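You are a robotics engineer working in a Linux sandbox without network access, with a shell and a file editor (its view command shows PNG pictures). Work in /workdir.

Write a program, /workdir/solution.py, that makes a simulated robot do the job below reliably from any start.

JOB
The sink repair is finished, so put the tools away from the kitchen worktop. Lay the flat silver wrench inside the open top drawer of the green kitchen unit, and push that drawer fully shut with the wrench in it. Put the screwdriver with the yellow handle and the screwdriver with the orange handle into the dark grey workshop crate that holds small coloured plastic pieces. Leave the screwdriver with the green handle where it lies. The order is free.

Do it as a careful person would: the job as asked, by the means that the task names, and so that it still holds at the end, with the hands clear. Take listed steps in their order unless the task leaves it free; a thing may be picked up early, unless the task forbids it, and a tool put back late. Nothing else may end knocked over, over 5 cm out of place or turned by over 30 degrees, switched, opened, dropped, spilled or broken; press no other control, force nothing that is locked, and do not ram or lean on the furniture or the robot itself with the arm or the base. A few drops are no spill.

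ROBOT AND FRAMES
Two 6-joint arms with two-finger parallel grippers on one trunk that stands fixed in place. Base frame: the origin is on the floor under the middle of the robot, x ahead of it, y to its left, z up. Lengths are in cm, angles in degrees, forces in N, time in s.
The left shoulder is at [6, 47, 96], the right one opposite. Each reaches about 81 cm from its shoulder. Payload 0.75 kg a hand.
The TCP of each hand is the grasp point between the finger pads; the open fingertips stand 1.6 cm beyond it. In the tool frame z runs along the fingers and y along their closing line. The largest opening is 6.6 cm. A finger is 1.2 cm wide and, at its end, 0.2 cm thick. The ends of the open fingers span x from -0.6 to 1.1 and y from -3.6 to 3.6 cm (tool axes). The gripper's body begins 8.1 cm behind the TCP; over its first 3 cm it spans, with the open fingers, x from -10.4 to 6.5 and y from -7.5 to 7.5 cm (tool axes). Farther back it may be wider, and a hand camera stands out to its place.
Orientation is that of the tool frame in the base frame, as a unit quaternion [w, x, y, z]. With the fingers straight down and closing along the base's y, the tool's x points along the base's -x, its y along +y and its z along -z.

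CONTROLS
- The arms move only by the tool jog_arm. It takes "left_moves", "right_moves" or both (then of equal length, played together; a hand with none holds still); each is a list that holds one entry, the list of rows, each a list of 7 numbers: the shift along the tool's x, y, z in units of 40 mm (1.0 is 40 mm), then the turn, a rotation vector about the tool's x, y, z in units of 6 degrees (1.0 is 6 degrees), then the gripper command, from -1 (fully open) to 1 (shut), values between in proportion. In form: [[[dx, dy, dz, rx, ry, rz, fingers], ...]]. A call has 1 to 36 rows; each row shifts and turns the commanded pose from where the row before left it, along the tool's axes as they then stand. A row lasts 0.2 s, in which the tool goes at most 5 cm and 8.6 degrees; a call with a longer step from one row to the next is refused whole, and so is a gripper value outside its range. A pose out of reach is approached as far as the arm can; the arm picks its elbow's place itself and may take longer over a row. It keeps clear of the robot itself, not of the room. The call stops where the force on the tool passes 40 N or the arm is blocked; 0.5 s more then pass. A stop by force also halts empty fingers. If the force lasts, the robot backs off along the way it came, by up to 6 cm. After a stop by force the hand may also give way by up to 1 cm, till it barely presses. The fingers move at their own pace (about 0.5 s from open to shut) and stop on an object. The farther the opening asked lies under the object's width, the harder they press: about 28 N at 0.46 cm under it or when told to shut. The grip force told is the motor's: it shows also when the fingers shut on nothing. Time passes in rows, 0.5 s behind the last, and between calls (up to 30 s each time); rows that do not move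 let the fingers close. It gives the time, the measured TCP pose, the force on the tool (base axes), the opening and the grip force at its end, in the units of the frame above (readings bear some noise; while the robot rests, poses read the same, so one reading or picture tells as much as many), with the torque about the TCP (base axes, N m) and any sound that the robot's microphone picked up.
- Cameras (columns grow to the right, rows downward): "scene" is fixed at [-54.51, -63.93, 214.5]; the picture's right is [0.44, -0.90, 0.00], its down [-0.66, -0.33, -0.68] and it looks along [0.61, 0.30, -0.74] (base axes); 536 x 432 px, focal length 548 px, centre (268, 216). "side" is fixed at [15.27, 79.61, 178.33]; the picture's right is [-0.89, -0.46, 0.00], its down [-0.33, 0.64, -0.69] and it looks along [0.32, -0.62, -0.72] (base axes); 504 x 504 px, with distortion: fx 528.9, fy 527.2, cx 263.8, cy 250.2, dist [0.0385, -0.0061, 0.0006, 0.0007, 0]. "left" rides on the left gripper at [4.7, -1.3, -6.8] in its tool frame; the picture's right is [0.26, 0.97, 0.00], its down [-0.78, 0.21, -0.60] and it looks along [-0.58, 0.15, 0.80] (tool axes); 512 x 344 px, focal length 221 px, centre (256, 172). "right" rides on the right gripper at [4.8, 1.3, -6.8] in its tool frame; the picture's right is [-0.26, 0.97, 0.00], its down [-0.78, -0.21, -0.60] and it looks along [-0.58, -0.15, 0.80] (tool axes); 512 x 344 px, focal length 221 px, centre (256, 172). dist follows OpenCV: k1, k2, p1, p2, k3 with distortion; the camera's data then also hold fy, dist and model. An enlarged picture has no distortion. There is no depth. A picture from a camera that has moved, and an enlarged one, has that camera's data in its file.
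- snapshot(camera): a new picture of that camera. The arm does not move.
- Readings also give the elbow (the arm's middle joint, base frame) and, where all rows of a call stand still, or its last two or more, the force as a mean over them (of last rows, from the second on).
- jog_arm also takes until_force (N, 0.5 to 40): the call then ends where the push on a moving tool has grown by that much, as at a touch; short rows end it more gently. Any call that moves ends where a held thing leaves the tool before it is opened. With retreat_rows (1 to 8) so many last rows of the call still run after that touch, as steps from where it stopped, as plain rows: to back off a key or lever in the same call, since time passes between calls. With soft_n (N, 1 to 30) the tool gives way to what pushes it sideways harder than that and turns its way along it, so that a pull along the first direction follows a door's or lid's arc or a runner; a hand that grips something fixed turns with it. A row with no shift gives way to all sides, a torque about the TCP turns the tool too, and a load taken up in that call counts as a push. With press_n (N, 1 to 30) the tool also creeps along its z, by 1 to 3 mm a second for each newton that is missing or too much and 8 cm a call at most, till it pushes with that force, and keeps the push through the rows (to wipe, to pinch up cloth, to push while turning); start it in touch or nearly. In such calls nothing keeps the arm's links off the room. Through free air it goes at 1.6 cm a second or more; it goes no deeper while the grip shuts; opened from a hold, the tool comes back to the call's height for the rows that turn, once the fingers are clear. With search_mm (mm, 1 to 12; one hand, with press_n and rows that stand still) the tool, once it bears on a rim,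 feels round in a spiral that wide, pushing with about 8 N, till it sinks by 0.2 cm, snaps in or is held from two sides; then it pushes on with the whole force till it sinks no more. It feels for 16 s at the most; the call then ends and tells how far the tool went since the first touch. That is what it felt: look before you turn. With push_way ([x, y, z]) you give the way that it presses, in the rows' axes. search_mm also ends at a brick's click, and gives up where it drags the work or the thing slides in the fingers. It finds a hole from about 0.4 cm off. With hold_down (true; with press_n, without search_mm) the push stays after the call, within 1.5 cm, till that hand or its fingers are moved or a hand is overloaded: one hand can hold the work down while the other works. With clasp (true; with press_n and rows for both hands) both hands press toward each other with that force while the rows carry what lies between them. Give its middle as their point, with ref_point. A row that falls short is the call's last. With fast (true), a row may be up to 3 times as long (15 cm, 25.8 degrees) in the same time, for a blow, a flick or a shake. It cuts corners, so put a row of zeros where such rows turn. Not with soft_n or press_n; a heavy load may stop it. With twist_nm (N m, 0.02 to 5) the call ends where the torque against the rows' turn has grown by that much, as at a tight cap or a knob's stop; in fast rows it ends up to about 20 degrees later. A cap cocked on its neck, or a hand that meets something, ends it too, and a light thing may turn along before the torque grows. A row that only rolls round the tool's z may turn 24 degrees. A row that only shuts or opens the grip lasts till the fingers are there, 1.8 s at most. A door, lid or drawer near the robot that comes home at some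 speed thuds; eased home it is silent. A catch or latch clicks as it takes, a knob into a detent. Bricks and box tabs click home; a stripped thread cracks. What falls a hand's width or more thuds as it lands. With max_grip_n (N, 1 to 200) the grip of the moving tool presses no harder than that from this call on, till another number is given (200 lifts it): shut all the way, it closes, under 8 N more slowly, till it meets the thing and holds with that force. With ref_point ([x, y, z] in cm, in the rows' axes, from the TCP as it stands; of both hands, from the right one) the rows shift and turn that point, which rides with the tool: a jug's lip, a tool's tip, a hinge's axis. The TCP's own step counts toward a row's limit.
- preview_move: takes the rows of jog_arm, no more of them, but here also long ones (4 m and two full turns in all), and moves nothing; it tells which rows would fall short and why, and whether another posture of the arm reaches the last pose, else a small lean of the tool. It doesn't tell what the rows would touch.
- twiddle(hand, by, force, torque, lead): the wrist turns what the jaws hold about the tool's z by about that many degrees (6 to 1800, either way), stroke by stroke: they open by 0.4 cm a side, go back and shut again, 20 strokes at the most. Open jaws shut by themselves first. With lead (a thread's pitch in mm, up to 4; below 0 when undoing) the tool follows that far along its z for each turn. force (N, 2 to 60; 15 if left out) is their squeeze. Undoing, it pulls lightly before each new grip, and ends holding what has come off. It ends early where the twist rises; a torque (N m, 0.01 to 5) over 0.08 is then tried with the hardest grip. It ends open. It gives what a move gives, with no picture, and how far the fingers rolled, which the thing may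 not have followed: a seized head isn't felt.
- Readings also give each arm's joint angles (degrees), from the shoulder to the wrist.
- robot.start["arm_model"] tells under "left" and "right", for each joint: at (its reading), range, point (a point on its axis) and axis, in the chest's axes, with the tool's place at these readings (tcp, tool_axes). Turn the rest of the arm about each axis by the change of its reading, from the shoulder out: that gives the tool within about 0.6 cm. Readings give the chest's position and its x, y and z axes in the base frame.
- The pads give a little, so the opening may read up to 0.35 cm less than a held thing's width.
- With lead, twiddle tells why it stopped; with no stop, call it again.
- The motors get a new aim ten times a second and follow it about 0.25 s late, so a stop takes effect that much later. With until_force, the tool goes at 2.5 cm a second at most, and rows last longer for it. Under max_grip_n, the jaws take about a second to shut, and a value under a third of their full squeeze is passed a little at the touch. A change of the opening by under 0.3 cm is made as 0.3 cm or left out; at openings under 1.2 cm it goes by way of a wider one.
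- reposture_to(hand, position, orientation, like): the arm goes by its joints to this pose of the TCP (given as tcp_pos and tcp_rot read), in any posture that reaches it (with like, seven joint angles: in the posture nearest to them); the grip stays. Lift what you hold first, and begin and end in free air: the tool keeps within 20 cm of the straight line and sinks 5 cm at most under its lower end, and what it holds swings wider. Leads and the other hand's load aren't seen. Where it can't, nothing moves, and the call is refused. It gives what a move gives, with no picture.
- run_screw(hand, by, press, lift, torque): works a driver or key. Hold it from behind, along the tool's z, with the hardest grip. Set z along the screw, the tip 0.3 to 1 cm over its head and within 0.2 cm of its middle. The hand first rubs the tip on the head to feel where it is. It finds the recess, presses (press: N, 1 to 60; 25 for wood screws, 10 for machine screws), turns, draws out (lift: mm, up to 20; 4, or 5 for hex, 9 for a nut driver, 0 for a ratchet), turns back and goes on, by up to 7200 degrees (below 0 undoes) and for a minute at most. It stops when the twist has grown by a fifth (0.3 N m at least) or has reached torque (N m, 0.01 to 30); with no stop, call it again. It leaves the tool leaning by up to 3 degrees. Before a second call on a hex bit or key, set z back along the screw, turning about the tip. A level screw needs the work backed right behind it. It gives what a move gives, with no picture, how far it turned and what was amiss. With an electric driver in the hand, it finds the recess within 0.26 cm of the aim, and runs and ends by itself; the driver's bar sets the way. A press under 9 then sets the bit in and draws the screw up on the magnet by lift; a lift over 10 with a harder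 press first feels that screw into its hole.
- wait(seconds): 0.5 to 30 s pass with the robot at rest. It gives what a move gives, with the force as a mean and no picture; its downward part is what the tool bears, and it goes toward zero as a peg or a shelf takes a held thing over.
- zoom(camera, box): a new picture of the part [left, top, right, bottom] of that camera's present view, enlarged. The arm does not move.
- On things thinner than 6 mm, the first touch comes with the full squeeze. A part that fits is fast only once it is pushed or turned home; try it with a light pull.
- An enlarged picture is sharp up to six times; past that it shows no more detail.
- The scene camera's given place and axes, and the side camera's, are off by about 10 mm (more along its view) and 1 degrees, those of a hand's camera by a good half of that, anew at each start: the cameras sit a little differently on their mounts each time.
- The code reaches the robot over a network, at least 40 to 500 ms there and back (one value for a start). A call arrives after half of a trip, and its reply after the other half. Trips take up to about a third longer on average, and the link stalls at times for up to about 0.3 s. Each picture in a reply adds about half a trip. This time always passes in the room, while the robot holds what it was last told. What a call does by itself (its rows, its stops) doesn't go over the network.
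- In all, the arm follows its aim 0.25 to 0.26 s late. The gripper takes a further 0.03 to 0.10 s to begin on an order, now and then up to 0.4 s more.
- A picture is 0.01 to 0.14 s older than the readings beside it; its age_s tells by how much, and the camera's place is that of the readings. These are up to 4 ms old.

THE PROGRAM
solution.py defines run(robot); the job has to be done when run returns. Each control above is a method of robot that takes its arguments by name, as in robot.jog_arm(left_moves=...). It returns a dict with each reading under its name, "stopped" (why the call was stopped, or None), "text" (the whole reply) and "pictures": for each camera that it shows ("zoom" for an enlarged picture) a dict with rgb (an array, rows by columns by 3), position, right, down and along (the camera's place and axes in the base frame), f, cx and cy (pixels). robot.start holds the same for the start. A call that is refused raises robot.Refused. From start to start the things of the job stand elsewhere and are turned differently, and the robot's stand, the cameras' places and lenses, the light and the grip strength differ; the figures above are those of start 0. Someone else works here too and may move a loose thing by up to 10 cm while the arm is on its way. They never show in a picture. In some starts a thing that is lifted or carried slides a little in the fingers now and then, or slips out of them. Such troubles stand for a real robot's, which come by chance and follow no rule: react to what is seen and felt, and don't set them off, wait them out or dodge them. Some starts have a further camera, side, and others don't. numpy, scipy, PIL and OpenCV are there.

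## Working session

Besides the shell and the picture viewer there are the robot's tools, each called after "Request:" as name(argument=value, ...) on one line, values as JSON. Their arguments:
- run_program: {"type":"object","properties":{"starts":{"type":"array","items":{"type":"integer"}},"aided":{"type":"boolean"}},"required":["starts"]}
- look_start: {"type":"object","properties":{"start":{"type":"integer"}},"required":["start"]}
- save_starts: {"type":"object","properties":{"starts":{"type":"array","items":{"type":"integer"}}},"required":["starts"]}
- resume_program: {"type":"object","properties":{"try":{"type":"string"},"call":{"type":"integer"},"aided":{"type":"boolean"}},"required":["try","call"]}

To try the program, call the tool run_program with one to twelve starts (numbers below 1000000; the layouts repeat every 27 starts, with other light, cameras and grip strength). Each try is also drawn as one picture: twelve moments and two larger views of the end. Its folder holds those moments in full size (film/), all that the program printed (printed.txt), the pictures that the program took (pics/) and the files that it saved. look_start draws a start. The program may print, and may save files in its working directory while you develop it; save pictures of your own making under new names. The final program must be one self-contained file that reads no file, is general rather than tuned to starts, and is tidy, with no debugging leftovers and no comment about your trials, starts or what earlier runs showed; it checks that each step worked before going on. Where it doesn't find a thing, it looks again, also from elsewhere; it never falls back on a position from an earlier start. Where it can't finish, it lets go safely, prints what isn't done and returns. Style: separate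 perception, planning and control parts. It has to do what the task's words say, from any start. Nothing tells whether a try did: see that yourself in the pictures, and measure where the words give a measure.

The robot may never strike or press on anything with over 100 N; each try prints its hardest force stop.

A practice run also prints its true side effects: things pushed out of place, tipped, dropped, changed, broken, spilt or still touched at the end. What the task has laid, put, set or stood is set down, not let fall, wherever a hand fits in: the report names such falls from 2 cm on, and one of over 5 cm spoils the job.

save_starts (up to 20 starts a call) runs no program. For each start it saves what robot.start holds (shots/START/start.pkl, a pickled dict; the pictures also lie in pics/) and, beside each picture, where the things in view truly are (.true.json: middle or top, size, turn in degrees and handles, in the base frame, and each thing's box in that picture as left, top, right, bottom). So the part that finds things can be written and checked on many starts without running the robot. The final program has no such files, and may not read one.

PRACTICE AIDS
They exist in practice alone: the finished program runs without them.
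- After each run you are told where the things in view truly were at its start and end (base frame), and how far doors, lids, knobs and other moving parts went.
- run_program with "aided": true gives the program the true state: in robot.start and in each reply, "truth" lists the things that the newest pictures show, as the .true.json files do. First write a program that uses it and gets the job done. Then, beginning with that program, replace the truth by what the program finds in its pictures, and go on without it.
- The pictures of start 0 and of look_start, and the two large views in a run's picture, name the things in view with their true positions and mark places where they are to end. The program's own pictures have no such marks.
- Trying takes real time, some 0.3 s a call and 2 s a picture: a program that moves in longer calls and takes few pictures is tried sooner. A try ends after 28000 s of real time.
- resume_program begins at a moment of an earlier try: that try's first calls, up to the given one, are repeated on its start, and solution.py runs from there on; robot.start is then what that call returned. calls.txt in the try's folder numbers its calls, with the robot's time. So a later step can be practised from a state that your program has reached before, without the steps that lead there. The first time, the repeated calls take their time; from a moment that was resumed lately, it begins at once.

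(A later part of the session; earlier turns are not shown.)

```bash
cd /workdir && cat dev/src/40_job.py
```

```text
# ======================================================================================
# The job
# ======================================================================================

@dataclass(frozen=True)
class Tool:
    """How to find, grip and carry one of the tools."""
    name: str
    find: object        # (view, zone) -> Thing or None
    plan_grasp: object  # (arm, room, thing) -> Grasp or None
    outline: object     # grasp -> its points in tool axes
    widths: tuple       # least and greatest opening of a good grip
    opening: float      # with which the fingers come down
    squeeze: float      # force with which it is carried
    lift: float         # how far it goes straight up before it is carried off
    period: float       # 180 if its two ends need not be told apart
    feel: float = 1.8   # how far down the fingers feel for the ground


WRENCH = Tool("wrench", find_wrench, plan_wrench_grasp, held_wrench_points, (0.8, 2.5), 4.0, 40, 3.8, 180)
SCREWDRIVERS = [Tool(f"{colour} screwdriver", partial(find_screwdriver, colour=colour),
                     plan_screwdriver_grasp, held_screwdriver_points, (1.7, 2.7), 5.2, 7, 1.5, 360)
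                for colour in ("orange", "yellow")]


class Job:
    """The right hand serves the drawer and the left one the crate."""

    def __init__(self, robot):
        self.link = Link(robot)
        self.left, self.right = Hand(self.link, "left"), Hand(self.link, "right")
        pictures = robot.start["pictures"]
        self.cameras = {hand: HandCamera(pictures[hand.side]) for hand in (self.left, self.right)}
        scene = View.of(pictures["scene"])
        self.scene_axes = levelling_turn(scene, 1.0) @ scene.axes
        self.scene_error = np.zeros(3)  # places as the scene camera sees them, less the left hand's
        self.room = Room(np.inf)
        self.loads = {}     # for each hand, the tool and the grasp that it took last
        self.last_held = {}  # for each tool that was lifted, where the fingers last had it
        self.in_place = set()   # tools that were last seen in their places, or lost right over them
        self.laid = set()       # those of them that were set down there

    # ---- looking

    def overview(self):
        view = View.of(self.link.picture("scene"))
        return replace(view, position=view.position - self.scene_error, axes=self.scene_axes)

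    def glance(self, hand):
        """The view from where the hand is."""
        self.open(hand)
        picture = self.link.picture(hand.side)
        view, hand.arm.play = self.cameras[hand].view(picture, hand.read_pose, self.room.crate)
        LOG.view(view, hand)  #DEV
        return view

    def look(self, hand, target, distance=31.0, swing=0.0):
        """The view of a target from above; it also tells where the edge is for this hand."""
        self.open(hand)
        self.travel(hand, plan_look(hand.arm, self.room, target, distance, swing))
        view = self.glance(hand)
        edge, clarity = find_edge(view, self.room.edge, 3.5)
        if clarity > 0.45:
            self.room.edge = edge
        return view

    def search(self, hand, name, find, guess, spots, distance):
        """Look at the guess and at each spot, then again from the sides, till `find` tells of something."""
        targets = spots if guess is None else [guess] + spots
        for swing in (0, 35, -35):
            for target in targets:
                try:
                    found = find(self.look(hand, target, distance, swing))
                except OutOfReach:
                    continue
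                LOG('search', name, target, found, LOG.best)  #DEV
                if found is not None:
                    return found
        raise Missing(f"the {name} is not to be seen")

    def worktop(self, *hands):
        """The part of the worktop that one of these hands might reach."""
        shoulders = np.array([hand.arm.shoulder[:2] for hand in hands])
        return Zone(np.array([self.room.edge - 1, -110]), np.array([self.room.edge + 33, 110]), WORKTOP,
                    admits=lambda points: length(points[..., None, :2] - shoulders).min(-1) < 81)

    def home_of(self, tool):
        """The floor of the drawer or the crate."""
        room = self.room
        if tool is WRENCH:
            middle = np.array([room.edge - 28, room.drawer.middle])
            return Zone.around(middle, 30, DRAWER_FLOOR,
                               admits=lambda points: room.depth_in_drawer(points) > DRAWER_WALL + 1)
        return Zone.around(room.crate.middle, 25, CRATE_FLOOR + PIECE_HEIGHT / 2,
                           admits=lambda points: room.depth_in_crate(points) > 1)

    def spot(self, tool, view):
        """Where the view shows the tool: on the worktop or, once it has been lifted, in its home."""
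        room = self.room
        hands = [self.right] if tool is WRENCH else [self.left, self.right]
        things = [tool.find(view.without_crate(room.crate, 0.5), self.worktop(*hands))]
        if tool in self.last_held:
            if tool is WRENCH:
                slab = box_points([room.edge - 1, room.edge + 40], [-130, 0], [WORKTOP - SLAB, WORKTOP])
                view = view.without(slab)
            things.append(tool.find(view, self.home_of(tool)))
        return max(filter(None, things), key=lambda thing: thing.score, default=None)

    def locate(self, hand, tool, guess=None):
        """Where the tool lies, as the hand's camera sees it from near by."""
        LOG.tag = 'locate ' + tool.name  #DEV
        room, y = self.room, hand.arm.shoulder[1]
        shares = (0.7, 1.1, 0.3, -0.1) if tool is WRENCH else (0.3, -0.1, 0.7, 1.1)
        spots = [np.array([room.edge + 8, share * y, WORKTOP]) for share in shares]
        if tool in self.last_held:
            spots.insert(0, np.array([*self.last_held[tool].middle[:2], WORKTOP]))
            spots.insert(1, np.array([room.edge - 10, room.drawer.middle + 8, DRAWER_FLOOR])
                         if tool is WRENCH else room.crate.middle)
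        guess = guess or self.spot(tool, self.overview())

        def agree(first, second):
            return first is not None and second is not None and length(first.middle - second.middle) < 6

        def find(view):
            thing = self.spot(tool, view)
            if thing is None or agree(thing, guess):
                return thing
            again = self.spot(tool, self.look(hand, thing.middle, swing=12))
            return again if agree(again, thing) else None

        thing = self.search(hand, tool.name, find, guess and guess.middle, spots, 31.0)
        if self.is_in_place(tool, thing):
            self.in_place.add(tool)
        else:
            self.in_place.discard(tool)
        return thing

    def survey(self):
        """Find the worktop's edge and the crate, and let each camera see its fingers against the wall."""
        LOG.tag = 'survey'  #DEV
        scene = self.overview()
        edge, clarity = find_edge(scene, 60.0, 25.0)
        for hand in (self.left, self.right):
            if clarity < 0.3:
                edge, clarity = find_edge(self.glance(hand), 60.0, 25.0)
        if clarity < 0.3:
            raise Setback("the worktop is not to be seen")
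        self.room.edge = edge
        self.room.crate = find_crate(scene, self.worktop(self.left))
        LOG('survey', edge, clarity, self.room.crate)  #DEV
        for hand in (self.left, self.right):
            self.travel(hand, plan_rest(hand.arm, swing=0, heading=-25, pitch=58))
            self.glance(hand)
            self.park(hand)

    def survey_drawer(self):
        """Find the open drawer, then look at it again with its nearer end in full view."""
        LOG.tag = 'drawer'  #DEV
        hand, room = self.right, self.room
        y = hand.arm.shoulder[1]
        find = partial(find_drawer, zone=self.before_unit())
        spots = [np.array([room.edge - 18, y + aside, DRAWER_TOP]) for aside in (-13, -33, 7)]
        room.drawer = drawer = self.search(hand, "open drawer", find, None, spots, 45.0)
        target = np.array([drawer.front + 10, drawer.middle + 14, DRAWER_TOP])
        if length(target - spots[0]) > 6:
            room.drawer = find(self.look(hand, target, 45.0)) or drawer
        LOG('drawer', room.drawer)  #DEV

    def before_unit(self):
        """Where the front of an open drawer may be."""
        corner = np.array([self.room.edge, self.right.arm.shoulder[1]])
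        return Zone(corner + [-45, -60], corner + [-6, 30], DRAWER_TOP)

    def survey_crate(self, scenes, tool, thing):
        """The scene camera sees the crate best; a tool that the left hand has just located
        tells how far off that camera is. The hand's own view adds to the map of the pieces."""
        LOG.tag = 'crate'  #DEV
        hand, room = self.left, self.room
        for scene in scenes:
            twin = tool.find(scene.without_crate(room.crate, 0.5), Zone.around(thing.middle, 3.2, WORKTOP))
            LOG('twin', twin, LOG.best)  #DEV
            if twin is not None and twin.score > 0.66 and abs(wrap(twin.heading - thing.heading)) < 8:
                error = twin.middle - thing.middle
                self.scene_error = self.scene_error + error
                scenes = [replace(scene, position=scene.position - error) for scene in scenes]
                break
        sightings = [(scene, find_crate(scene, self.worktop(hand))) for scene in scenes]
        sightings = sorted((pair for pair in sightings if pair[1]), key=lambda pair: pair[1].score)
        LOG('scene error', self.scene_error, [pair[1] for pair in sightings])  #DEV
        if sightings:
            room.crate = sightings[-1][1]
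            view = self.look(hand, room.crate.middle - 5 * AHEAD, 38.0)
            crate = find_crate(view, Zone.around(room.crate.middle, 3.0, WORKTOP, room.crate.heading))
            LOG('hand crate', crate)  #DEV
            room.clutter = Clutter(*([(view, crate)] if crate else []), sightings[-1])
        else:
            self.search_crate()

    def search_crate(self):
        """Look for the crate with the left hand's camera alone."""
        hand, room = self.left, self.room

        def find(view):
            crate = find_crate(view, self.worktop(hand))
            return crate and (crate, Clutter((view, crate)))

        spots = [np.array([room.edge + 10, hand.arm.shoulder[1] + aside, WORKTOP]) for aside in (0, -20, 20)]
        room.crate, room.clutter = self.search(hand, "crate", find, None, spots, 42.0)

    def crate_has_moved(self):
        """Tells whether the scene camera sees the crate elsewhere now, and takes note of where."""
        LOG.tag = 'watch'  #DEV
        scene, crate = self.overview(), self.room.crate
        there = find_crate(scene, Zone.around(crate.middle, 1.0, WORKTOP, crate.heading))
        if there is not None and there.score > crate.score - 0.15:
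            return False
        now = find_crate(scene, Zone.around(crate.middle, 13.0, WORKTOP))
        LOG('watch', crate, there, now)  #DEV
        if now is None or there is not None and now.score < there.score + 0.12:
            return False
        self.room.crate = replace(now, heading=crate.heading + wrap(now.heading - crate.heading, 180))
        return True

    # ---- moving

    def open(self, hand):
        if not hand.is_open:
            hand.set_opening(FULL_OPENING)

    def travel(self, hand, goal, within=1.0):
        """Take the empty hand clear of everything to the goal."""
        *vias, _ = plan_route(hand.arm, self.room, hand.pose, goal, gripper_points(hand.opening))
        for pose in vias:
            hand.move(pose, within=1.5)
        hand.move(goal, within=within)

    def carry(self, hand, goal):
        """Take the loaded hand to the goal in one smooth move."""
        tool, grasp = self.loads[hand]
        outline = np.vstack([gripper_points(hand.opening), tool.outline(grasp)])
        for pace in (2.5, 1.5, 1.0, 1.0, 1.0):
            route = plan_route(hand.arm, self.room, hand.pose, goal, outline, loaded=True)
            LOG('carry', *[pose.position for pose in route])  #DEV
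            if hand.follow(route, pace):
                return hand.move(goal, within=1.5)
        raise Setback("the hand met something on its way")

    def park(self, hand):
        rest = plan_rest(hand.arm)
        if hand.pose.distance(rest)[0] > 4:
            self.travel(hand, rest, within=2.0)

    def approach(self, hand, tool, thing):
        """Bring the open hand over the thing and see that it still lies there. The near view
        tells best where it is sideways, but not lengthways."""
        confirmed = False
        for _ in range(5):
            grasp = tool.plan_grasp(hand.arm, self.room, thing)
            if grasp is None:
                raise OutOfReach(f"the {tool.name} is out of reach")
            LOG('grasp', tool.name, thing, 'pitch', grasp.pitch, 'skew', grasp.skew, 'cost', grasp.cost, grasp.pose.position)  #DEV
            self.travel(hand, grasp.hover, within=0.7)
            LOG.tag = 'hover ' + tool.name  #DEV
            floor = self.home_of(tool).height if self.is_in_place(tool, thing) else WORKTOP
            seen = tool.find(self.glance(hand), Zone.around(thing.middle, 3.5, floor, thing.heading))
            LOG('hover saw', seen, seen and thing.to_own(seen.middle), LOG.best)  #DEV
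            if seen is not None:
                along, across, _ = thing.to_own(seen.middle)
                turn = wrap(seen.heading - thing.heading, tool.period)
                if abs(across) < 1.8 and abs(turn) < 10 and (confirmed or abs(along) < 2.8):
                    seen.middle -= along * heading_vector(thing.heading + turn)
                    grasp = tool.plan_grasp(hand.arm, self.room, seen) or grasp
                    if hand.pose.distance(grasp.hover)[1] > 15:
                        self.travel(hand, grasp.hover, within=0.7)
                    return grasp
            if confirmed:
                return grasp
            before, thing = thing, self.locate(hand, tool, thing)
            confirmed = length(thing.middle - before.middle) < 1.2
        raise Setback(f"the {tool.name} is not where it was seen")

    def take(self, hand, tool, grasp):
        """From the hover, feel for the ground and grip the tool."""
        hand.set_opening(tool.opening + abs(grasp.skew) / 20)
        hand.move(grasp.pose.shifted(2.6 * UP), pace=1.0, within=0.5)
        hand.move(grasp.pose.shifted(0.9 * UP), pace=0.6, within=0.5)
        hand.press(-UP, 3, most=tool.feel)
        LOG('touch', hand.pose.position - grasp.pose.position)  #DEV
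        if hand.pose.position[2] - grasp.pose.position[2] > 1.2:
            raise Setback("the fingers came down on something")
        if not hand.grip(*tool.widths):
            raise Setback(f"the fingers missed the {tool.name}")
        LOG('grip', hand.opening)  #DEV
        self.loads[hand] = tool, grasp
        self.note_load(hand)

    def lift(self, hand):
        """Take the load off the ground. A round handle is held lightly, so that it is not
        squeezed away if it slips."""
        tool, _ = self.loads[hand]
        hand.ease(tool.squeeze)
        hand.rise(tool.lift)

    def note_load(self, hand):
        """Remember where the hand has its load now, or has just lost it."""
        tool, grasp = self.loads[hand]
        self.last_held[tool] = Thing(hand.pose.carry(grasp.middle[None])[0],
                                     heading_of(hand.pose.rotation @ grasp.axis))

    def note_loss(self, hand):
        tool, _ = self.loads[hand]
        self.note_load(hand)
        if self.home_of(tool).holds(self.last_held[tool].middle):
            self.in_place.add(tool)

    def lay(self, hand, rest, slack):
        """Lower the load till it rests, at `rest` or up to `slack` cm higher, and let go."""
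        hand.move(rest.shifted((slack + 0.6) * UP), pace=2.0, within=0.6)
        with suppress(Dropped):     # this near the ground it is as good as laid
            if not hand.press(-UP, 3, most=slack + 2.5):
                raise Setback("there is nothing under the load")
            LOG('laid', hand.pose.position - rest.position)  #DEV
            hand.release(1.0)
        self.note_load(hand)

    def put(self, hand, tool, entry, rest, slack):
        """Lay the load down in its home and back out."""
        self.lay(hand, rest, slack)
        self.laid.add(tool)
        self.in_place.add(tool)
        hand.rise(3.0)
        hand.move(entry, pace=1.5, within=2.0)

    def confirm(self, hand, tool):
        """See that the tool lies where it was laid, or at least in its home."""
        LOG.tag = 'check ' + tool.name  #DEV
        spot = self.last_held[tool]
        zone = Zone.around(spot.middle, 4.0, self.home_of(tool).height, spot.heading)
        seen = tool.find(self.look(hand, spot.middle), zone)
        LOG('check', spot, seen, LOG.best)  #DEV
        if seen is None and not self.is_in_place(tool, self.locate(hand, tool)):
            self.laid.discard(tool)
            raise Setback(f"the {tool.name} did not stay in its place")

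    def recover(self, hand):
        """Get the hand free and empty after a setback; a load goes back where it lay."""
        try:
            if hand.held_width is not None:
                rest = self.loads[hand][1].pose
                self.carry(hand, rest.shifted(3 * UP))
                self.lay(hand, rest, 0.5)
            if self.room.gaps(hand.pose.carry(gripper_points(hand.opening))).min() < 3:
                hand.set_opening(min(hand.opening + 1.0, FULL_OPENING))
                hand.rise(4.0)
        except Setback as setback:
            print(f"While clearing the {hand.side} hand: {setback}.")

    # ---- the steps

    def is_in_place(self, tool, thing):
        return thing.middle[2] < WORKTOP if tool is WRENCH else self.room.depth_in_crate(thing.middle) > 0

    def rake(self, hand, wrench):
        """Draw the wrench nearer, where the fingers can close square on it; tells where it lies then."""
        poses = plan_rake(hand.arm, self.room, wrench)
        if poses is None:
            return wrench
        hover, start, end = poses
        LOG('rake', start.position, end.position, hand.arm.reserve(start))  #DEV
        self.travel(hand, hover, within=0.7)
        hand.set_opening(RAKE_OPENING)
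        hand.move(start.shifted(1.2 * UP), pace=0.6, within=0.5)
        hand.press(-UP, 3, most=2.0)
        hand.drag(end)
        hand.rise(4.0)
        drawn = replace(wrench, middle=wrench.middle + end.position - start.position)
        return self.locate(hand, WRENCH, drawn)

    def fetch_wrench(self, hand, tool):
        if self.room.drawer is None:
            self.survey_drawer()
        wrench = self.locate(hand, tool)
        if tool in self.in_place:
            return
        grasp = plan_wrench_grasp(hand.arm, self.room, wrench)
        if grasp is None or abs(grasp.skew) > 12:
            wrench = self.rake(hand, wrench)
        grasp = self.approach(hand, tool, wrench)
        top, rest = plan_drawer_placement(hand.arm, self.room, grasp)
        self.take(hand, tool, grasp)
        self.lift(hand)
        self.carry(hand, top)
        self.put(hand, tool, top, rest, 1.0)

    def push_home(self, hand, home):
        """Ease the drawer in, harder if need be, till its catch clicks, then press it home
        lightly. Tells whether it is shut."""
        clicks = self.link.clicks

        def caught():
            return self.link.clicks > clicks

        def gap():
            return home.position[0] - hand.pose.position[0]

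        hand.follow([home.shifted(-4 * AHEAD)], pace=0.7)
        for force in (7, 14, 22, 30):
            hand.press(AHEAD, force, most=max(gap(), 0) + 3.0, until=caught)
        if caught():
            hand.press(AHEAD, 3, most=4.0)
        LOG('pushed', gap(), self.link.clicks - clicks)  #DEV
        return gap() < (3.5 if caught() else 1.5)

    def push_drawer(self, poses, push):
        """Bring the shut fingertips before the drawer, let `push` take them to the end, and back off."""
        if poses is None:
            raise OutOfReach("the drawer's front is out of reach")
        hand = self.right
        above, before, end = poses
        LOG('push', before.position, end.position, heading_of(end.rotation[:, 2]))  #DEV
        self.travel(hand, above)
        hand.set_opening(0.0)
        hand.move(before, pace=2.0)
        try:
            return push(end)
        finally:
            hand.move(before, within=2.0)
            hand.move(above, within=2.0)

    def shut_drawer(self):
        """Where the arm cannot follow the drawer all the way, it starts afresh half way in."""
        hand, room = self.right, self.room
        plan = partial(plan_drawer_push, hand.arm, room)
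        home = room.edge + RECESS
        poses = plan(home)
        if poses is None:
            halfway = (room.drawer.front + home) / 2
            self.push_drawer(plan(halfway), partial(hand.move, pace=0.7, within=1.5))
            room.drawer.front = halfway
            poses = plan(home)
        shut = self.push_drawer(poses, partial(self.push_home, hand))
        LOG.tag = 'shut'  #DEV
        view = self.look(hand, np.array([room.edge - 12, room.drawer.middle + 14, DRAWER_TOP]), 45.0)
        if not shut or find_drawer(view, self.before_unit()) is not None:
            raise Setback("the drawer is still open")
        room.drawer = None

    def relay(self, hand, tool, thing):
        """Slide the screwdriver along the worktop into the left hand's reach."""
        grasp = self.approach(hand, tool, thing)
        rest = plan_relay(hand.arm, self.left.arm, self.room, grasp)
        LOG('relay', rest.position, heading_of(rest.rotation @ grasp.axis), 'roll', np.degrees(np.arcsin(rest.rotation[2, 1])))  #DEV
        self.take(hand, tool, grasp)
        rest = rest.shifted((hand.pose.position - grasp.pose.position) * UP)
        hand.move(rest.shifted(0.4 * UP), pace=0.8, within=0.7)
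        self.lay(hand, rest, 0.0)
        hand.rise(3.0)
        return self.last_held[tool]

    def draw_out(self, hand, tool, thing):
        """Shift a screwdriver whose handle is too far off or too near the crate, holding its shaft."""
        by_shaft = replace(tool, plan_grasp=plan_shaft_grasp, widths=(0.15, 1.2), opening=3.5, feel=0.5)
        self.take(hand, by_shaft, self.approach(hand, by_shaft, thing))
        for pose in map(hand.pose.shifted, plan_draw_out(self.room, thing)):
            hand.move(pose, pace=0.6, within=0.6)
        self.note_load(hand)
        hand.release(2.5)
        hand.rise(4.0)
        return self.last_held[by_shaft]

    def shift(self, step, hand, tool, thing):
        """Let one hand shift the screwdriver while the other keeps away; tells where it is left."""
        self.park(self.left if hand is self.right else self.right)
        thing = step(hand, tool, self.locate(hand, tool, thing))
        self.park(hand)
        return thing

    def make_handy(self, tool, thing):
        """Bring the screwdriver to where the left hand can take it with ease; tells where that is."""
        def cost(hand, plan=tool.plan_grasp):
            on_its_side = hand is self.left or thing.middle[1] < 8
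            grasp = plan(hand.arm, self.room, thing) if on_its_side else None
            return np.inf if grasp is None else grasp.cost

        hands = self.left, self.right
        least = min(map(cost, hands))
        if least > 12:
            hand = min(hands, key=partial(cost, plan=plan_shaft_grasp))
            if cost(hand, plan_shaft_grasp) < least - 4:
                thing = self.shift(self.draw_out, hand, tool, thing)
        if cost(self.left) > 4.5 and cost(self.right) < np.inf:
            thing = self.shift(self.relay, self.right, tool, thing)
        return thing

    def fetch_screwdriver(self, hand, tool):
        room = self.room
        self.park(self.right)
        self.park(hand)
        scene = self.overview()
        room.crate = room.crate or find_crate(scene, self.worktop(hand))
        if room.crate is None:
            self.search_crate()
        try:
            thing = self.locate(hand, tool, self.spot(tool, scene))
        except Missing:
            self.park(hand)
            thing = self.locate(self.right, tool)
            self.park(self.right)
        if tool in self.in_place:
            return
        shifted = self.make_handy(tool, thing)
        if shifted is not thing:
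            scene = self.overview()
            thing = self.locate(hand, tool, shifted)
        self.survey_crate([self.overview(), scene], tool, thing)
        grasp = self.approach(hand, tool, thing)
        self.crate_has_moved()
        entry, rest = plan_crate_placement(hand.arm, room, grasp)
        self.take(hand, tool, grasp)
        hand.move(plan_draw_in(hand.arm, room, hand.pose, grasp), pace=0.8, within=0.5)
        self.lift(hand)
        self.carry(hand, entry)
        if self.crate_has_moved():
            entry, rest = plan_crate_placement(hand.arm, room, grasp)
            self.carry(hand, entry)
        self.put(hand, tool, entry, rest, PIECE_HEIGHT)

    def stow(self, tool):
        """Bring the tool to its home, unless it has fallen into it, and see that it lies there."""
        hand = self.right if tool is WRENCH else self.left
        fetch = self.fetch_wrench if tool is WRENCH else self.fetch_screwdriver
        if tool not in self.laid:
            fetch(hand, tool)
        if tool in self.laid:
            self.confirm(hand, tool)

    def settle_wrench(self):
        """Take up a wrench that fell into the drawer, and lay it down properly."""
        hand = self.right
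        wrench = self.locate(hand, WRENCH)
        if WRENCH in self.in_place:
            grasp = self.approach(hand, WRENCH, wrench)
            self.take(hand, WRENCH, grasp)
            self.lift(hand)
            self.put(hand, WRENCH, grasp.hover, grasp.pose, 0.6)
        self.stow(WRENCH)

    def attempt(self, aim, step, tries=6):
        while tries > 0:
            try:
                LOG('=====', aim)  #DEV
                step()
                return True
            except Setback as setback:
                print(f"While trying to {aim}: {setback}.")
                LOG('SETBACK', setback)  #DEV
                tries -= setback.weight
                if isinstance(setback, Dropped):
                    self.note_loss(setback.hand)
                for hand in (self.left, self.right):
                    self.recover(hand)
        print(f"Not done: {aim}.")
        return False


def run(robot):
    try: _run(robot)  #DEV
    finally: LOG.save()  #DEV
def _run(robot):  #DEV
    LOG.truth = robot.start.get('truth'); LOG.pic(robot.start, robot.start)  #DEV
    job = Job(robot)
    if not job.attempt("find the worktop", job.survey):
        return
    job.attempt("lay the wrench in the drawer", partial(job.stow, WRENCH))
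    if WRENCH in job.in_place - job.laid:
        job.attempt("lay the fallen wrench down properly", job.settle_wrench, tries=4)
    if WRENCH in job.in_place:
        job.attempt("shut the drawer", job.shut_drawer, tries=3)
    else:
        print("Not done: shut the drawer.")
    for tool in SCREWDRIVERS:
        job.attempt(f"put the {tool.name} into the crate", partial(job.stow, tool))
        if tool in job.in_place - job.laid:
            print(f"The {tool.name} fell into the crate instead of being set down.")
    for hand in (job.left, job.right):
        job.attempt(f"take the {hand.side} hand clear", partial(job.park, hand))
    LOG.tag = 'end'; job.overview()  #DEV
```

```bash
cd /workdir && cat dev/src/00_head.py dev/src/01_devlog.py dev/src/30_control.py
```

```text
"""Put the tools away: the wrench into the drawer, two screwdrivers into the crate.

The file has four parts: perception (pictures to places), planning (places to hand poses),
control (hand poses to robot calls) and the job, which strings them together.
Lengths are in cm and angles in degrees, in the base frame unless said otherwise.
"""
from contextlib import suppress
from dataclasses import dataclass, replace
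from functools import partial
from itertools import product

import cv2
import numpy as np
from scipy import ndimage
from scipy.spatial.transform import Rotation

# Sizes of the furniture and the things.
WORKTOP = 91.0                  # height of the worktop
SLAB = 3.0                      # its thickness
STRIP = 9.0                     # from its edge to the raised rim of the sink
LANE = 5.5                      # from its edge to where a falling thing is least likely to be lost
DRAWER_TOP, DRAWER_FLOOR = 87.6, 76.8
DRAWER_WIDTH, PANEL = 60.0, 1.9  # width and thickness of the drawer's front
DRAWER_WALL = 3.5               # from the drawer's outside to its inside
PULL_HEIGHT, PULL_LENGTH = 80.5, 20.0
RECESS = 4.5                    # how far the shut front stands behind the worktop's edge
CRATE_SIZE, CRATE_RIM, CRATE_FLOOR = np.array([40.0, 30.0]), 103.1, 91.5
CRATE_TAPER, PIECE_HEIGHT = 0.5, 2.4
WRENCH_LENGTH, WRENCH_WIDTH, WRENCH_HEAD, WRENCH_THICKNESS = 21.1, 1.35, 2.3, 0.6
HANDLE_LENGTH, HANDLE_RADIUS = 9.0, 1.08
COLLAR_LENGTH, COLLAR_RADIUS = 2.1, 0.85
SHAFT_LENGTH, SHAFT_RADIUS = 6.9, 0.3
NECK = -HANDLE_LENGTH / 2 - COLLAR_LENGTH   # from the handle's middle to where the shaft begins
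BALANCE = -1.1                  # from the handle's middle to where a screwdriver balances

# Sizes of the robot.
FULL_OPENING, FINGERTIP = 6.6, 1.6
SAG = np.array([0.0, 0.0, -0.4])  # the loaded joints leave the hand this far from its reading
STAND_FRONT, STAND_SIDE, STAND_TOP = 18.0, 61.0, 84.0

UP = np.array([0.0, 0.0, 1.0])
AHEAD = np.array([1.0, 0.0, 0.0])


class Setback(Exception):
    """A step did not work out; the job may look again and retry."""
    weight = 1  # how many of a step's tries it uses up


class OutOfReach(Setback):
    """No pose or way serves the purpose."""
    weight = 2


class Missing(Setback):
    """A thorough search has not shown the thing."""
    weight = 3


class Dropped(Setback):
    """The held thing has left the fingers of this hand."""

    def __init__(self, hand):
        super().__init__("it slipped out of the fingers")
        self.hand = hand


def heading_vector(heading):
    """Level unit vector(s) pointing along a heading."""
    angle = np.radians(heading)
    return np.stack([np.cos(angle), np.sin(angle), np.zeros_like(angle)], axis=-1)


def heading_of(vector):
    return np.degrees(np.arctan2(vector[..., 1], vector[..., 0]))


def wrap(angle, period=360.0):
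    return (angle + period / 2) % period - period / 2


def length(vector):
    return np.linalg.norm(vector, axis=-1)


def unit(vector):
    return vector / length(vector)[..., None]


def combinations(*axes):
    """Every combination of the given values, as one flat array for each axis."""
    return [grid.ravel() for grid in np.meshgrid(*axes, indexing="ij")]


def box_points(xs, ys, zs):
    return np.stack(combinations(xs, ys, zs), axis=-1)


def box_corners(size, height, taper=0.0):
    """Of a box that stands on the origin: the top corners anticlockwise, then those under them."""
    signs = np.array([[1, -1], [1, 1], [-1, 1], [-1, -1]])
    half = np.array(size) / 2
    return np.block([[signs * half, np.full((4, 1), height)], [signs * (half - taper), np.zeros((4, 1))]])


def placed(points, middles, headings):
    """A thing's own points at each of a batch of places and headings."""
    along, across = heading_vector(headings)[:, None], heading_vector(headings + 90)[:, None]
    return middles[:, None] + points[:, :1] * along + points[:, 1:2] * across + points[:, 2:] * UP


CRATE_CORNERS = box_corners(CRATE_SIZE, CRATE_RIM - WORKTOP, CRATE_TAPER)


@dataclass
class Thing:
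    """Something that lies level. A screwdriver's middle is that of its handle,
    and its heading points from the blade to the butt."""
    middle: np.ndarray
    heading: float
    score: float = 1.0

    @property
    def axes(self):
        return Rotation.from_euler("z", self.heading, degrees=True).as_matrix()

    def to_world(self, points):
        return self.middle + points @ self.axes.T

    def to_own(self, points):
        return (points - self.middle) @ self.axes


@dataclass
class Drawer:
    front: float    # x of the front's outer face
    middle: float   # y of its middle


@dataclass
class Zone:
    """A level rectangle in which to look for a thing, and about which heading it has if known."""
    low: np.ndarray     # least x and y
    high: np.ndarray
    height: float
    heading: float = None
    admits: object = None   # points -> whether they count, where not all of the rectangle does

    @classmethod
    def around(cls, point, reach, height, heading=None, admits=None):
        return cls(point[:2] - reach, point[:2] + reach, height, heading, admits)

    @property
    def doubt(self):
        """How much hidden parts count against a fit: little where the thing was seen before."""
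        return 0.5 if self.heading is None else 0.1

    def holds(self, points):
        inside = ((points[..., :2] >= self.low) & (points[..., :2] <= self.high)).all(-1)
        return inside if self.admits is None else inside & self.admits(points)


@dataclass
class Pose:
    """Place and axes of a hand's TCP; both may hold a batch of poses."""
    position: np.ndarray
    rotation: np.ndarray

    def __getitem__(self, index):
        return Pose(self.position[index], self.rotation[index])

    def shifted(self, offset):
        return Pose(self.position + offset, self.rotation)

    def carry(self, points):
        """Where points that ride with the tool are."""
        return self.position[..., None, :] + points @ np.swapaxes(self.rotation, -1, -2)

    def towards(self, goal, fractions):
        """Poses at these fractions of the straight way to the goal."""
        fractions = np.asarray(fractions, float)[:, None]
        turn = Rotation.from_matrix(self.rotation.T @ goal.rotation).as_rotvec()
        return Pose(self.position + fractions * (goal.position - self.position),
                    self.rotation @ Rotation.from_rotvec(fractions * turn).as_matrix())

    def distance(self, goal):
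        """Length and angle of the way to the goal."""
        turn = Rotation.from_matrix(self.rotation.T @ goal.rotation).magnitude()
        return length(goal.position - self.position), np.degrees(turn)


import pickle, time  #DEV
class _Log:  #DEV
    def __init__(s): s.lines = []; s.pics = []; s.tag = ''; s.truth = None; s.views = {}; s.best = 0.  #DEV
    def __call__(s, *a):  #DEV
        with np.printoptions(precision=2, suppress=True, linewidth=200): s.lines.append(' '.join(('%.2f' % x) if isinstance(x, float) else str(x) for x in a))  #DEV
    def jog(s, side, rows, options, r, res):  #DEV
        if 'truth' in r: s.truth = r['truth']  #DEV
        extra = [l for l in r['text'].split('\n') if not l.startswith(('left', 'right', 'chest', 'clock', 'stops so'))]  #DEV
        s('    jog', r['clock'], side[0], len(rows), {k: v for k, v in options.items() if k != 'push_way' and v != 200} or '', r[side + '_tcp_pos'], 'F', r[side + '_contact_force'], 'w', r[side + '_width'], 'g%.0f' % r[side + '_grasp_force'], 'res %.1f' % res, extra or '')  #DEV
    def pic(s, r, readings):  #DEV
        if 'truth' in r: s.truth = r['truth']  #DEV
        s.pics.append((s.tag, r['pictures'], r.get('truth'), {k: v for k, v in readings.items() if k not in ('pictures', 'text', 'truth', 'arm_model')})); return r  #DEV
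    def view(s, v, hand):  #DEV
        s('  view', len(s.pics) - 1, s.tag, hand.side, 'play', Rotation.from_matrix(hand.arm.play).as_rotvec(degrees=True), 'mount', (v.position - hand.pose.position) @ hand.pose.rotation); s.views[len(s.pics) - 1] = (v.position, v.axes, np.packbits(v.hidden))  #DEV
    def save(s):  #DEV
        open('log.txt', 'w').write('\n'.join(s.lines) + '\n'); pickle.dump((s.pics, s.views), open('pics.pkl', 'wb'))  #DEV
LOG = _Log()  #DEV


# ======================================================================================
# Control
# ======================================================================================

class Link:
    """The robot, with its latest readings and the sounds that it has heard."""

    def __init__(self, robot):
        self.robot = robot
        self.readings = robot.start
        self.clicks = 0

    def jog(self, side, rows, **options):
        try:
            self.readings = self.robot.jog_arm(**{f"{side}_moves": [rows]}, **options)
        except self.robot.Refused as refusal:
            raise Setback(f"a move was refused ({refusal})") from refusal
        self.clicks += any("click" in str(value) for name, value in self.readings.items()
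                           if name != "text")
        LOG.jog(side, rows, options, self.readings, self.hands[side].arm.reserve(self.hands[side].pose))  #DEV
        return self.readings["stopped"]

    def picture(self, camera):
        return LOG.pic(self.robot.snapshot(camera=camera), self.readings)["pictures"][camera]  #DEV
        return self.robot.snapshot(camera=camera)["pictures"][camera]


class Hand:
    """Moves one hand to true poses, making up for the play and friction of its joints."""

    SHIFT_UNIT, TURN_UNIT, MOST_ROWS, FULL_SQUEEZE = 4.0, 6.0, 36, 200

    def __init__(self, link, side):
        self.link, self.side = link, side
        start = link.readings
        self.arm = ArmModel(start["arm_model"][side], np.array(start["chest position"]))
        self.fingers = -1.0
        self.held_width = None
        link.hands = getattr(link, 'hands', {}) | {side: self}  #DEV

    @property
    def read_pose(self):
        w, x, y, z = self.link.readings[f"{self.side}_tcp_rot"]
        return Pose(np.array(self.link.readings[f"{self.side}_tcp_pos"]),
                    Rotation.from_quat([x, y, z, w]).as_matrix())

    @property
    def pose(self):
        read = self.read_pose
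        return Pose(read.position + SAG, read.rotation @ self.arm.play)

    @property
    def opening(self):
        return self.link.readings[f"{self.side}_width"]

    @property
    def is_open(self):
        return self.opening > FULL_OPENING - 0.1

    def _jog(self, steps, **options):
        rows = [[*map(float, step), self.fingers] for step in steps]
        stopped = self.link.jog(self.side, rows, **options)
        if self.held_width is not None and (self.opening < 0.4 * self.held_width
                                            or "left the tool" in (stopped or "")):
            self.held_width = None
            raise Dropped(self)
        return stopped

    def _pushing(self, way, force):
        return {"press_n": force, "push_way": [float(part) for part in self.pose.rotation.T @ way]}

    def follow(self, route, pace, **options):
        """Go through the poses without a halt, at `pace` cm a row; tells whether nothing stopped it."""
        poses = [self.read_pose]
        poses += [Pose(pose.position - SAG, pose.rotation @ self.arm.play.T) for pose in route]
        steps = []
        for start, goal in zip(poses, poses[1:]):
            far, turn = start.distance(goal)
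            way = start.towards(goal, np.linspace(0, 1, 2 + int(max(far / pace, turn / min(7.0, 3 * pace)))))
            before = np.swapaxes(way.rotation[:-1], 1, 2)
            shifts = (before @ np.diff(way.position, axis=0)[..., None])[..., 0]
            turns = Rotation.from_matrix(before @ way.rotation[1:]).as_rotvec(degrees=True)
            steps += list(np.hstack([shifts / self.SHIFT_UNIT, turns / self.TURN_UNIT]))
        return not any(self._jog(steps[first:first + self.MOST_ROWS], **options)
                       for first in range(0, len(steps), self.MOST_ROWS))

    def move(self, goal, pace=3.0, within=1.0):
        """Go straight to the goal, and close in till it is near enough. Near full stretch the
        joints' friction alone can read as a stop, so there the hand creeps on more often."""
        moves = stops = 0
        while moves < 5:
            far, turn = self.pose.distance(goal)
            if far < within and turn < 3.0:
                return
            if stops > (14 if self.arm.reserve(self.pose) < 3.5 else 1):
                raise Setback("the hand met something on its way")
            if self.follow([goal], pace if far > 3 else min(pace, 0.8)):
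                moves += 1
            else:
                stops += 1
                pace = min(pace, 1.5)
        far, turn = self.pose.distance(goal)
        if far > within + 1.5 or turn > 8.0:
            raise Setback("the hand did not get to its place")

    def rise(self, height):
        """Straight up by that much, giving up reach where the arm would be stretched."""
        goal = self.pose.shifted(height * UP)
        inward = -heading_vector(self.arm.bearing(goal.position))
        wanted = min(self.arm.reserve(self.pose) - 0.3, 2.5)
        for _ in range(12):
            if self.arm.reserve(goal) < wanted:
                goal = goal.shifted(0.3 * inward)
        self.move(goal, pace=1.0, within=0.8)

    def set_opening(self, opening):
        self.fingers = float(np.clip(1 - 2 * opening / FULL_OPENING, -1, 1))
        self._jog(np.zeros((1, 6)), max_grip_n=self.FULL_SQUEEZE)

    def press(self, way, force, most, until=lambda: False):
        """Creep along `way` till the hand bears on something, or `until` holds; tells whether
        that happens within `most` cm."""
        start = self.pose.position
        still = 0
        for _ in range(int(5 + 3 * most)):
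            before = self.pose
            if until() or self._jog(np.zeros((3, 6)), **self._pushing(way, force)):
                return True
            still = still + 1 if (self.pose.position - before.position) @ way < 0.06 else 0
            if still == 2:
                return True
            if (self.pose.position - start) @ way > most:
                break
        return False

    def drag(self, goal):
        """Draw the fingertips along the ground to the goal."""
        for _ in range(6):
            rest = (goal.position - self.pose.position) * [1, 1, 0]
            if length(rest) > 1.5:
                self.follow([self.pose.shifted(rest)], 0.5, **self._pushing(-UP, 3))

    def grip(self, narrowest, widest):
        """Shut the fingers; tells whether they hold something of the right width."""
        self.set_opening(0.0)
        self._jog(np.zeros((2, 6)))
        if narrowest < self.opening < widest:
            self.held_width = self.opening
        return self.held_width is not None

    def ease(self, squeeze):
        """Go on holding with no more than this force."""
        self._jog(np.zeros((2, 6)), max_grip_n=squeeze)

    def release(self, gap):
        """Open the fingers by `gap`."""
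        self.held_width = None
        self.set_opening(self.opening + gap)
        self._jog(np.zeros((2, 6)))
```

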